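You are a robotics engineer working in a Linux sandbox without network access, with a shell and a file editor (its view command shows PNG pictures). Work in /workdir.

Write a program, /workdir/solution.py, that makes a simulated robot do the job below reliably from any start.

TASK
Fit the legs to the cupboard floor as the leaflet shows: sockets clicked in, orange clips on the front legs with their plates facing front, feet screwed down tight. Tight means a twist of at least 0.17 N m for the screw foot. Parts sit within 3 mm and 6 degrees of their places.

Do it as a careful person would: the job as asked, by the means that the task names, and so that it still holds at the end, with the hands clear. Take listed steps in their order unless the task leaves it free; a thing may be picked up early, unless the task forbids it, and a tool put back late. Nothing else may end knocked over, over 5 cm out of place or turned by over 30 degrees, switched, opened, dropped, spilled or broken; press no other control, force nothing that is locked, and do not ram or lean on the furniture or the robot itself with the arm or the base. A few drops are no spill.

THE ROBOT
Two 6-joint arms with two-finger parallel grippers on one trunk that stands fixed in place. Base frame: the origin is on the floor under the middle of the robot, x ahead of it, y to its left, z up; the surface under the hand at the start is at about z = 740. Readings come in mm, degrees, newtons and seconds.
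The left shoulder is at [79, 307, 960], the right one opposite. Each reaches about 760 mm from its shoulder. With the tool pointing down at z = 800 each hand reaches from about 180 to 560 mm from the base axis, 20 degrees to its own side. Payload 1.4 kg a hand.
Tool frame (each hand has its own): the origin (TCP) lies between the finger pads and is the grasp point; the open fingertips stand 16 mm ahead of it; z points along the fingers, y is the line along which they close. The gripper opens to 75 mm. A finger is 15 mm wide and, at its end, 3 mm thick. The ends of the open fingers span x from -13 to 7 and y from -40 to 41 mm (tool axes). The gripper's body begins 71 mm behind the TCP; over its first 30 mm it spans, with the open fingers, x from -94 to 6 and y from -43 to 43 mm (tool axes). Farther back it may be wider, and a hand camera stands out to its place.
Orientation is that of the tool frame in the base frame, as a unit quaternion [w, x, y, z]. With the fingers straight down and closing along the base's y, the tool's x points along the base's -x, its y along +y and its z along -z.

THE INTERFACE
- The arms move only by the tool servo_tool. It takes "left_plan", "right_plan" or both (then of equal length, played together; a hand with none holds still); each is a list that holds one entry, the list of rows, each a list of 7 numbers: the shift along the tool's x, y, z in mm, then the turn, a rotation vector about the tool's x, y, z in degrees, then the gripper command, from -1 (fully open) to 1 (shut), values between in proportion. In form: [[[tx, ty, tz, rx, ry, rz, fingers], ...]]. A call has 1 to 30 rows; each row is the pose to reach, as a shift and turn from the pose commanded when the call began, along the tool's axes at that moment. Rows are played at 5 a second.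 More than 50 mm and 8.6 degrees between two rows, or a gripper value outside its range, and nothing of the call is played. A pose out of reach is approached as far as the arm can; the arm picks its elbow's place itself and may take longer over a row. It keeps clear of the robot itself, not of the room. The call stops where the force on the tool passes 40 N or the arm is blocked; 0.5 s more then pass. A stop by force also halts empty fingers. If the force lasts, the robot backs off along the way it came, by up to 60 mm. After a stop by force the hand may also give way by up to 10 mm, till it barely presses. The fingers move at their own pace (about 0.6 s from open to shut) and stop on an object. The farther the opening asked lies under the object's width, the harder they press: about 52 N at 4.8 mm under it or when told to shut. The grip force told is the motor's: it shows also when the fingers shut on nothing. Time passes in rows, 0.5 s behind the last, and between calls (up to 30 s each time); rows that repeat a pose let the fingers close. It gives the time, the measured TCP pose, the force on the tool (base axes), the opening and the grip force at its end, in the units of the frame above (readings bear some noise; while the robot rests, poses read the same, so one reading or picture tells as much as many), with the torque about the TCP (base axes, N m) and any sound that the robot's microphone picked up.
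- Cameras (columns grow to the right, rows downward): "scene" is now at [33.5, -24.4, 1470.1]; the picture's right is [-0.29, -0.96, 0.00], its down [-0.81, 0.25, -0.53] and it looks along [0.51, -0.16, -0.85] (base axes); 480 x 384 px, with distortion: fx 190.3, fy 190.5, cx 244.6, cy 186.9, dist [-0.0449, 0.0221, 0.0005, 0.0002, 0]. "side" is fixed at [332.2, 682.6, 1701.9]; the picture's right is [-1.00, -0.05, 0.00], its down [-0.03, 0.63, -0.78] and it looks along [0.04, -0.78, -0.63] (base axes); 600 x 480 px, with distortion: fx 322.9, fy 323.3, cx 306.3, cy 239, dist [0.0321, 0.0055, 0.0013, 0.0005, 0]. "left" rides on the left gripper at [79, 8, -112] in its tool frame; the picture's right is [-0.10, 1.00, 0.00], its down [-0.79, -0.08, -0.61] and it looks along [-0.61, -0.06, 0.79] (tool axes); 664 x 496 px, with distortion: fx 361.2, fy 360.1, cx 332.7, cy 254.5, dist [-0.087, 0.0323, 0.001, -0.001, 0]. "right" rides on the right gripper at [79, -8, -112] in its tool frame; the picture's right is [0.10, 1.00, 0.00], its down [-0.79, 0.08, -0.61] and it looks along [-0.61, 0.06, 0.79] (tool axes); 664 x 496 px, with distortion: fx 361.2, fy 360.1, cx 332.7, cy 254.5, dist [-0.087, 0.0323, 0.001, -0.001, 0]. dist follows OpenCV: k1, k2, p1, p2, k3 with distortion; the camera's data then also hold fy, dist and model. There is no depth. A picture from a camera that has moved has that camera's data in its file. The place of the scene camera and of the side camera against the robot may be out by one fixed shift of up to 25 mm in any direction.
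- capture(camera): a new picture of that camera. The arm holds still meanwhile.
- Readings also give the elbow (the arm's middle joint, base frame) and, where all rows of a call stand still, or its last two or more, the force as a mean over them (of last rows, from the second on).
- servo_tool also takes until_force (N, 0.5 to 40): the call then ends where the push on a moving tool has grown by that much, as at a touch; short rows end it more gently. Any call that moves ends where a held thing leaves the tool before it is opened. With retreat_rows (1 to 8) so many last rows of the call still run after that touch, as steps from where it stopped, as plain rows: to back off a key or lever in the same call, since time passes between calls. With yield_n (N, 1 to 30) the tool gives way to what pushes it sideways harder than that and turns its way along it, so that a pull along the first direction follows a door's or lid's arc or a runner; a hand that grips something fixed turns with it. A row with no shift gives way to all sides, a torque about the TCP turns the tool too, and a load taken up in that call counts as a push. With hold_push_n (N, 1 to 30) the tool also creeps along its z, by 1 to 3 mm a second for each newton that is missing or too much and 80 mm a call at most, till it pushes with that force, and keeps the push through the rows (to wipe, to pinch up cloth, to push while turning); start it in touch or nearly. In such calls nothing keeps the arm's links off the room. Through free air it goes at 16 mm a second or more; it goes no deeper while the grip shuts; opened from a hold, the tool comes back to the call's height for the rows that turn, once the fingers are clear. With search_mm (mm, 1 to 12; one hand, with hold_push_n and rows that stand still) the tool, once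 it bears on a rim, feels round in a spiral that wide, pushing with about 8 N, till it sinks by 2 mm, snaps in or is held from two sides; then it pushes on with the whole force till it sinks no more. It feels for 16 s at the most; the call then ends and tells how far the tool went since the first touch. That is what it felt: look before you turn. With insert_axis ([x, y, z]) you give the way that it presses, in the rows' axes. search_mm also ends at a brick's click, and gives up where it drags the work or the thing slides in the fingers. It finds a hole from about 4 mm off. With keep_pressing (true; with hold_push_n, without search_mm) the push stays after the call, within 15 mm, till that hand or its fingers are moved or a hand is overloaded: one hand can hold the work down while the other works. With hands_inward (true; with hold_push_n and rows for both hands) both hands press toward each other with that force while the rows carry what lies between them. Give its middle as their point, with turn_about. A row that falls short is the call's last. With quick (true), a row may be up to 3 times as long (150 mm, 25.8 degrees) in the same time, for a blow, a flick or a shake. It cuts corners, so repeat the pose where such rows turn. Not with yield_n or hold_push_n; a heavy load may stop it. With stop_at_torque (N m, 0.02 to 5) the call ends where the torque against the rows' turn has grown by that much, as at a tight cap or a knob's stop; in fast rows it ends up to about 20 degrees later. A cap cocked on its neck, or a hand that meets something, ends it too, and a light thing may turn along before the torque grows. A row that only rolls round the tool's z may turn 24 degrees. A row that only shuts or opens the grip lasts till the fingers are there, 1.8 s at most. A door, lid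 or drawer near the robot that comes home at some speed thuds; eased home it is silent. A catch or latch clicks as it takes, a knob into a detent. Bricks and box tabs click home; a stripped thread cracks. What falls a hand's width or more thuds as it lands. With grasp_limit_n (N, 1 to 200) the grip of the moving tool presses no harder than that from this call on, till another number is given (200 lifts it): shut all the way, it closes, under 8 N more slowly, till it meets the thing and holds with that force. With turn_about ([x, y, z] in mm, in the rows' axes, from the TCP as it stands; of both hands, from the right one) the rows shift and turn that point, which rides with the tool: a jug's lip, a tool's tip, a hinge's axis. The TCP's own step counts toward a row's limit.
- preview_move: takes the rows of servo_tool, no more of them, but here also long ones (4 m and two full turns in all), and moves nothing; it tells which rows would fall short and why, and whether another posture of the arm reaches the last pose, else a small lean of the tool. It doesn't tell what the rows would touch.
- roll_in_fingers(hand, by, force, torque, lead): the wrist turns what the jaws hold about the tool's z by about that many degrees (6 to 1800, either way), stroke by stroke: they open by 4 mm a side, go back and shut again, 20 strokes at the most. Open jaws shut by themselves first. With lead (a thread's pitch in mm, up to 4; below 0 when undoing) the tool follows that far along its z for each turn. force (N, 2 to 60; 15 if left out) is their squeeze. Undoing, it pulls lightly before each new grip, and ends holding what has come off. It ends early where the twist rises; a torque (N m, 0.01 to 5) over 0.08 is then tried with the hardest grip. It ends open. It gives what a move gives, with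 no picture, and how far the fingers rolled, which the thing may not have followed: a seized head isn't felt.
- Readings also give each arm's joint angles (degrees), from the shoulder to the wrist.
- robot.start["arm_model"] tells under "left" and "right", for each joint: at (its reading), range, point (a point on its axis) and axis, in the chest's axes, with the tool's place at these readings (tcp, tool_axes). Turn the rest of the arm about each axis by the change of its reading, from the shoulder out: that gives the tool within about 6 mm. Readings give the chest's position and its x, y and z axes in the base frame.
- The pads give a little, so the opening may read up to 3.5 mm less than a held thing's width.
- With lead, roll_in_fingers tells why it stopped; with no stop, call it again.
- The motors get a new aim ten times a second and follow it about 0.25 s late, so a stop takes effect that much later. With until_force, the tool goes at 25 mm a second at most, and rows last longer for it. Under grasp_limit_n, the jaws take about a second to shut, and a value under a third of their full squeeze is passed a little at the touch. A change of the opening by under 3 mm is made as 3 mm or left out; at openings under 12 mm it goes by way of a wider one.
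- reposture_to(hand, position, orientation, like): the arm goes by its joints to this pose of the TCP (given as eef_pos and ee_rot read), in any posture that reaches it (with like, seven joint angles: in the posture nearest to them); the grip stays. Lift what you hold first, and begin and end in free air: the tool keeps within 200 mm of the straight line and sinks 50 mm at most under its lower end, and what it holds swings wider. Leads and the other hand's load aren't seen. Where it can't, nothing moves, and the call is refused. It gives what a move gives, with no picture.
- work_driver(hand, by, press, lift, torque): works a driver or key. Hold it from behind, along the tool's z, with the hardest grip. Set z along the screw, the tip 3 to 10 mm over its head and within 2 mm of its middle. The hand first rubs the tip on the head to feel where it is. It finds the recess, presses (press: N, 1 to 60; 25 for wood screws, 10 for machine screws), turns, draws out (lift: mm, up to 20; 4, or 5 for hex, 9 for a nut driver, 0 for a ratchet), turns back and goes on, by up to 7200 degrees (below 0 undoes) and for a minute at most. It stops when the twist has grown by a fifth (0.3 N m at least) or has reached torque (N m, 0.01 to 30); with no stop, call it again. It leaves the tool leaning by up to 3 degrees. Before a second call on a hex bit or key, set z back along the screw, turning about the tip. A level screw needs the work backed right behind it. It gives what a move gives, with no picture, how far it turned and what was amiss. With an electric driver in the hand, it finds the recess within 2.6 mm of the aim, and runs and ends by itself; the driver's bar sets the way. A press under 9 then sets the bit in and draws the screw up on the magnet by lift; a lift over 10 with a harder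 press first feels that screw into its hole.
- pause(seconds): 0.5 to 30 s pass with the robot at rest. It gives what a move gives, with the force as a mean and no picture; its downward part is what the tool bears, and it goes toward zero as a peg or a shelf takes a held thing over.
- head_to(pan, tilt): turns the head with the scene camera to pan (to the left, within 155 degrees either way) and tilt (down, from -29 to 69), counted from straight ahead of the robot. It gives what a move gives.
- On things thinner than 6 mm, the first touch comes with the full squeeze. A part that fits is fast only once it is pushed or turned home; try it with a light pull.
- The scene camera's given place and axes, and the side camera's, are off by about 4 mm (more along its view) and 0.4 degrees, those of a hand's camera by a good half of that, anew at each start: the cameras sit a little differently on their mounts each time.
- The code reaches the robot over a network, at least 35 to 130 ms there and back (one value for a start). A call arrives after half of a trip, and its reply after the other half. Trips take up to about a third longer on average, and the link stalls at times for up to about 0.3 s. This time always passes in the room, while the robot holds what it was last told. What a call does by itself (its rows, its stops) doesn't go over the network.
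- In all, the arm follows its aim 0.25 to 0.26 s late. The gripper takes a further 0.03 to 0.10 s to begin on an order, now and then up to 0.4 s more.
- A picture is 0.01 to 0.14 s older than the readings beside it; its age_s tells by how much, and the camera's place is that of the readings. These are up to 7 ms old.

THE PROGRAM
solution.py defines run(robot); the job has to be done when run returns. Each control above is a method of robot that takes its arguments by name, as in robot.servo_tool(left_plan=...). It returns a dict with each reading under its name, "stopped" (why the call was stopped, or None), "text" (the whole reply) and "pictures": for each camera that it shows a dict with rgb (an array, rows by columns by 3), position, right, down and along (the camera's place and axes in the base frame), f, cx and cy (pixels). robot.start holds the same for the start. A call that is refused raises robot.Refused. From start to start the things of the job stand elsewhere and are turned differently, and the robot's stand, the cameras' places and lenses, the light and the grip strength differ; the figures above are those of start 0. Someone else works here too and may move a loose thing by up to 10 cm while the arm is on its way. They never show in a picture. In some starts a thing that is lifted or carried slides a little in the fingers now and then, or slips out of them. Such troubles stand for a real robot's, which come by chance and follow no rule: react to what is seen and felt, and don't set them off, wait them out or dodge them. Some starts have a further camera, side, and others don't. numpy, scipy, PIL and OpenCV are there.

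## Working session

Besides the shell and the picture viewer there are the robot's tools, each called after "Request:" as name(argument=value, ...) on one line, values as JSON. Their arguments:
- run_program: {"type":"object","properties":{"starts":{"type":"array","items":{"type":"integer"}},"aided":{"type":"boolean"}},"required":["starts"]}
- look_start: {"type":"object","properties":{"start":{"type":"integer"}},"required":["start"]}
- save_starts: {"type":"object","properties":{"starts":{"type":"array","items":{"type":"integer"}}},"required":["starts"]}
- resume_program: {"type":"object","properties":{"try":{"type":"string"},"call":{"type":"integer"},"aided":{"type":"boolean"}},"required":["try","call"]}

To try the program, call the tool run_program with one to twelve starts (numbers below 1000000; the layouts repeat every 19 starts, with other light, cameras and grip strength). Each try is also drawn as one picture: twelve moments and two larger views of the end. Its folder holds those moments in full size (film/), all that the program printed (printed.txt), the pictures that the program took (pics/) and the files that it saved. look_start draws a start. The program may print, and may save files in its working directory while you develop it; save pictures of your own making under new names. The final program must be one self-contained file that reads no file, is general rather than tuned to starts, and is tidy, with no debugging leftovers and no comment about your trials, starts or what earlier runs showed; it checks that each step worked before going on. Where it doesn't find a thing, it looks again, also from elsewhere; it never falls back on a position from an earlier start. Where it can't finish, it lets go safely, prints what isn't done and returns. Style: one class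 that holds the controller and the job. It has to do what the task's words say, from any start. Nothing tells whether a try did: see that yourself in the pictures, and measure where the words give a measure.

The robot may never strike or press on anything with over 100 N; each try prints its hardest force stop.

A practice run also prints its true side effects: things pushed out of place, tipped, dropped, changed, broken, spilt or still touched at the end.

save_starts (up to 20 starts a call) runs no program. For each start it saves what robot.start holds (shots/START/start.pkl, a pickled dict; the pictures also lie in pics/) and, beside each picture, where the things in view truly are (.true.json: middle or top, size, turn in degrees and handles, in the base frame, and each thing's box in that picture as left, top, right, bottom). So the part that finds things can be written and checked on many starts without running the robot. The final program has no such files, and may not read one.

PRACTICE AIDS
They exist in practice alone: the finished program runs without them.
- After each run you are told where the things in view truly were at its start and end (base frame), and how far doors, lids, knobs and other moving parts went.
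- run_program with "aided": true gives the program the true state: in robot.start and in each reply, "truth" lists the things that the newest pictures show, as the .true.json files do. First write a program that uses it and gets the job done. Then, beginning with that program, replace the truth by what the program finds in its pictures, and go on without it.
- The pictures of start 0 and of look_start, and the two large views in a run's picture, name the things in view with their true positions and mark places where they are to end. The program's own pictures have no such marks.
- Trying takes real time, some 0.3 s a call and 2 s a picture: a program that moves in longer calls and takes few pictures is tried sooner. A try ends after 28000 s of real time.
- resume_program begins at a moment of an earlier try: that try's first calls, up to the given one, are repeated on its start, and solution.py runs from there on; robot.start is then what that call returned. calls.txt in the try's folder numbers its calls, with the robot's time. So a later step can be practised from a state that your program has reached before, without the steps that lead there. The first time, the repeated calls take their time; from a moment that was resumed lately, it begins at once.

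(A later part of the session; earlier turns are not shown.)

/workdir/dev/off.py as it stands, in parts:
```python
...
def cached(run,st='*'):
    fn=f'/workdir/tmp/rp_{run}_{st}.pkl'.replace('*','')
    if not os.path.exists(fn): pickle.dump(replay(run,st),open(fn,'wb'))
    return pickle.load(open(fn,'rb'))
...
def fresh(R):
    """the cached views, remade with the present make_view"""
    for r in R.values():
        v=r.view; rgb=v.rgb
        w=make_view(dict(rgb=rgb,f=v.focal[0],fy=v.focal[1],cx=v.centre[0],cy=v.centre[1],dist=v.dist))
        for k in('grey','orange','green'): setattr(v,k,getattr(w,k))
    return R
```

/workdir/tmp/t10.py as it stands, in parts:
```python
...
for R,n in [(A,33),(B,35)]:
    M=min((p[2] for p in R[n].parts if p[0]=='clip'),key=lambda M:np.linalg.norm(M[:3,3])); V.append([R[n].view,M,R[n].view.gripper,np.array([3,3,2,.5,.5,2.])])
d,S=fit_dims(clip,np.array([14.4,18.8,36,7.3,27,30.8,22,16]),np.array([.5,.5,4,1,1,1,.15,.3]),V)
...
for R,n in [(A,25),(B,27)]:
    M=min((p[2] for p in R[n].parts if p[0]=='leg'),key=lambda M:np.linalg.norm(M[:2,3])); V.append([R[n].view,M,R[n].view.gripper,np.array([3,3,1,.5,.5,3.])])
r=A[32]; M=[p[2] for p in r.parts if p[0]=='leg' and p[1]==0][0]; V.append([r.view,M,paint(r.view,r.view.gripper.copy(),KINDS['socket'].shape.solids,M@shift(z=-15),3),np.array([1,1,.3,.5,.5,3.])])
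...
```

View /workdir/start0/pics/000_scene.png

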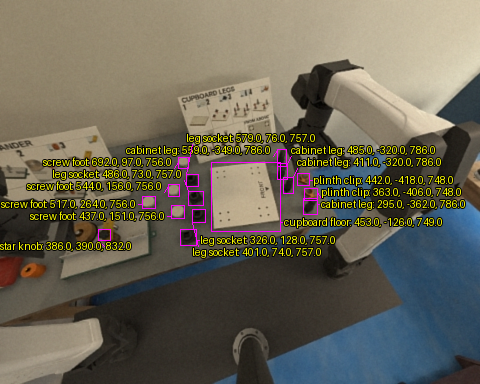

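View /workdir/start0/pics/000_side.png

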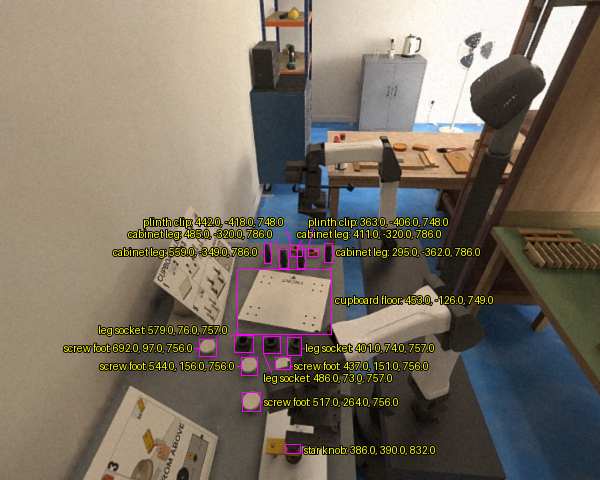

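```bash
cd /workdir; cat > tmp/t11.py <<'EOF'
exec(open('/workdir/dev/off.py').read())
A=fresh(cached(11,13));B=fresh(cached(11,16))
for R in (A,B):
    for n in sorted(R):
        r=R[n]
        if n>18: print(n,r.call,r.view.hand,None if r.held is None else r.held[0],[(p[0],p[1],p[2][:3,3].round().tolist()) for p in sorted(r.parts,key=lambda p:np.linalg.norm(p[2][:3,3]))[:1]])
EOF
python3 tmp/t11.py; cat dev/mont.py
```

```text
19 49 left None [('foot', None, [39.0, -128.0, 65.0])]
20 53 left socket [('socket', None, [-39.0, -77.0, 82.0])]
21 56 left socket [('socket', None, [11.0, -154.0, 18.0])]
22 59 left socket [('socket', None, [11.0, -141.0, 20.0])]
23 64 left socket [('socket', None, [11.0, -128.0, 12.0])]
24 67 left None [('socket', None, [9.0, -156.0, 30.0])]
25 71 right None [('clip', None, [0.0, -162.0, 123.0])]
26 75 right leg [('clip', None, [-5.0, -111.0, 90.0])]
27 79 right leg [('socket', 0, [9.0, -113.0, 213.0])]
28 84 right leg [('socket', 0, [3.0, -93.0, 196.0])]
29 87 right leg [('socket', 0, [3.0, -89.0, 191.0])]
30 89 right leg [('socket', 0, [3.0, -89.0, 190.0])]
31 91 right leg [('socket', 0, [3.0, -75.0, 183.0])]
32 94 right None [('leg', 0, [3.0, -105.0, 199.0])]
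33 97 right None [('leg', None, [-26.0, -86.0, 107.0])]
34 101 right clip [('leg', None, [-27.0, -60.0, 90.0])]
35 104 right clip [('leg', 0, [4.0, -111.0, 207.0])]
36 106 right clip [('leg', 0, [3.0, -103.0, 204.0])]
37 109 right clip [('leg', 0, [2.0, -52.0, 169.0])]
38 112 right None [('clip', 0, [4.0, -85.0, 193.0])]
39 115 left None [('foot', None, [32.0, -125.0, 121.0])]
40 119 left foot [('foot', None, [30.0, -106.0, 99.0])]
41 124 left foot [('clip', 0, [-0.0, -61.0, 224.0])]
42 128 left foot [('clip', 0, [-0.0, -57.0, 214.0])]
43 132 left foot [('clip', 0, [0.0, -51.0, 203.0])]
19 49 left None [('foot', None, [5.0, -138.0, 62.0])]
20 54 left socket [('foot', None, [9.0, -112.0, 45.0])]
21 57 left socket [('socket', None, [67.0, -120.0, 117.0])]
22 61 left socket [('socket', None, [66.0, -101.0, 105.0])]
23 66 left socket [('socket', None, [67.0, -99.0, 101.0])]
24 68 left socket [('socket', None, [66.0, -98.0, 95.0])]
25 70 left socket [('socket', None, [67.0, -98.0, 95.0])]
26 73 left None [('socket', None, [66.0, -124.0, 112.0])]
27 77 right None [('clip', None, [-25.0, -142.0, 145.0])]
28 82 right leg [('clip', None, [-40.0, -94.0, 104.0])]
29 85 right leg [('socket', 0, [17.0, -119.0, 198.0])]
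30 92 right leg [('socket', 0, [11.0, -99.0, 186.0])]
31 100 right leg [('socket', 0, [0.0, -87.0, 166.0])]
32 102 right leg [('socket', 0, [1.0, -88.0, 165.0])]
33 104 right leg [('socket', 0, [1.0, -89.0, 159.0])]
34 107 right None [('leg', 0, [1.0, -99.0, 173.0])]
35 109 right None [('clip', None, [-1.0, -52.0, 153.0])]
36 114 right clip [('leg', None, [120.0, -21.0, 136.0])]
37 117 right clip [('leg', 0, [4.0, -119.0, 189.0])]
38 124 right clip [('leg', 0, [3.0, -118.0, 181.0])]
39 132 right clip [('leg', 0, [21.0, -38.0, 178.0])]
40 135 right None [('clip', 0, [30.0, -74.0, 201.0])]
41 139 left None [('foot', None, [24.0, -100.0, 156.0])]
42 143 left foot [('foot', None, [22.0, -84.0, 128.0])]
43 146 left foot [('clip', 0, [-6.0, -71.0, 229.0])]
44 148 left foot [('clip', 0, [-1.0, -62.0, 222.0])]
45 153 left foot [('clip', 0, [-1.0, -47.0, 203.0])]
import sys,pickle,glob,numpy as np
from PIL import Image,ImageDraw
def mont(ims,cols,out='/workdir/tmp/a.png',labels=None):
    ims=[Image.fromarray(i) if isinstance(i,np.ndarray) else i for i in ims]
    w=max(i.width for i in ims);h=max(i.height for i in ims)
    W=Image.new('RGB',(w*min(cols,len(ims)),h*((len(ims)+cols-1)//cols)))
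    for k,i in enumerate(ims):
        W.paste(i,((k%cols)*w,(k//cols)*h))
        if labels: ImageDraw.Draw(W).text(((k%cols)*w+3,(k//cols)*h+3),str(labels[k]),fill=(255,255,0))
    W.save(out)
def load(run,n,st="*"):
    d=glob.glob(f'/workdir/runs/{int(run):03d}_start{st}')[0]
    return pickle.load(open(f'{d}/snaps/{n:03d}.pkl','rb'))
def gam(a,g=0.55): return (255*(a/255.)**g).astype(np.uint8)
```

```bash
cd /workdir; sed -i 's/key=lambda M:np.linalg.norm(M\[:3,3\]))/key=lambda M:np.linalg.norm(M[:3,3]-R[n].view.from_tool[:3,3]))/; s/key=lambda M:np.linalg.norm(M\[:2,3\]))/key=lambda M:np.linalg.norm(apply(M,[0,0,90])-R[n].view.from_tool[:3,3]))/' tmp/t10.py; python3 tmp/t10.py
```

```text
[15.05, 19.0, 36.27, 7.3, 27.7, 31.03, 22.06, 15.65] [0.98, 0.98, 1.0, 0.99, 0.98, 0.97]
[ 0.14 -0.05  0.32 -0.03 -0.2  -0.17]
[-0.04  0.01  0.78 -0.38 -0.12  0.26]
[ 0.36 -0.42  0.65 -0.13 -0.14 -0.43]
[ 0.14  0.45  0.39 -0.41 -0.38 -0.08]
[-0.04  0.21 -0.14  0.15 -0.04  0.14]
[-0.03  0.18 -0.76  0.23 -0.09 -0.01]
[10.93, 16.02, 24.47, 13.78, 69.17, 17.43, 31.58, 35.92, 12.29, 10.95] [0.98, 0.98, 0.95, 0.94, 0.98]
[ 0.48 -0.16  0.13 -0.35 -0.92 -0.29]
[ 0.36 -0.44  0.17 -0.85 -0.66  0.15]
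[ 0.27  0.02 -0.15 -0.37 -0.71  0.05]
[ 0.53 -0.51 -0.46 -0.37 -0.38  0.09]
[-0.18 -0.21  0.06  0.03  0.07 -0.13]
1 887 [[245.0, 247.0, 405.0, 411.0], [298.0, 300.0, 340.0, 342.0]]
6 23 [[270.0, 270.0, 296.0, 297.0], [327.0, 327.0, 345.0, 345.0]]
8 279 [[245.0, 248.0, 337.0, 340.0], [296.0, 298.0, 342.0, 343.0]]
10 83 [[392.0, 392.0, 413.0, 414.0], [326.0, 327.0, 330.0, 330.0]]
12 1819 [[285.0, 293.0, 407.0, 415.0], [298.0, 299.0, 333.0, 335.0]]
17 9 [[312.0, 312.0, 314.0, 314.0], [304.0, 304.0, 312.0, 312.0]]
18 126 [[255.0, 257.0, 331.0, 331.0], [300.0, 301.0, 324.0, 325.0]]
1 248 [[401.0, 402.0, 463.0, 465.0], [402.0, 404.0, 445.0, 447.0]]
10 1063 [[409.0, 409.0, 509.0, 516.0], [392.0, 393.0, 426.0, 427.0]]
12 1025 [[345.0, 395.0, 508.0, 518.0], [390.0, 391.0, 431.0, 443.0]]
14 1866 [[378.0, 385.0, 508.0, 514.0], [390.0, 392.0, 429.0, 431.0]]
17 742 [[341.0, 342.0, 427.0, 429.0], [395.0, 396.0, 524.0, 545.0]]
18 258 [[407.0, 408.0, 499.0, 504.0], [393.0, 394.0, 422.0, 423.0]]
```

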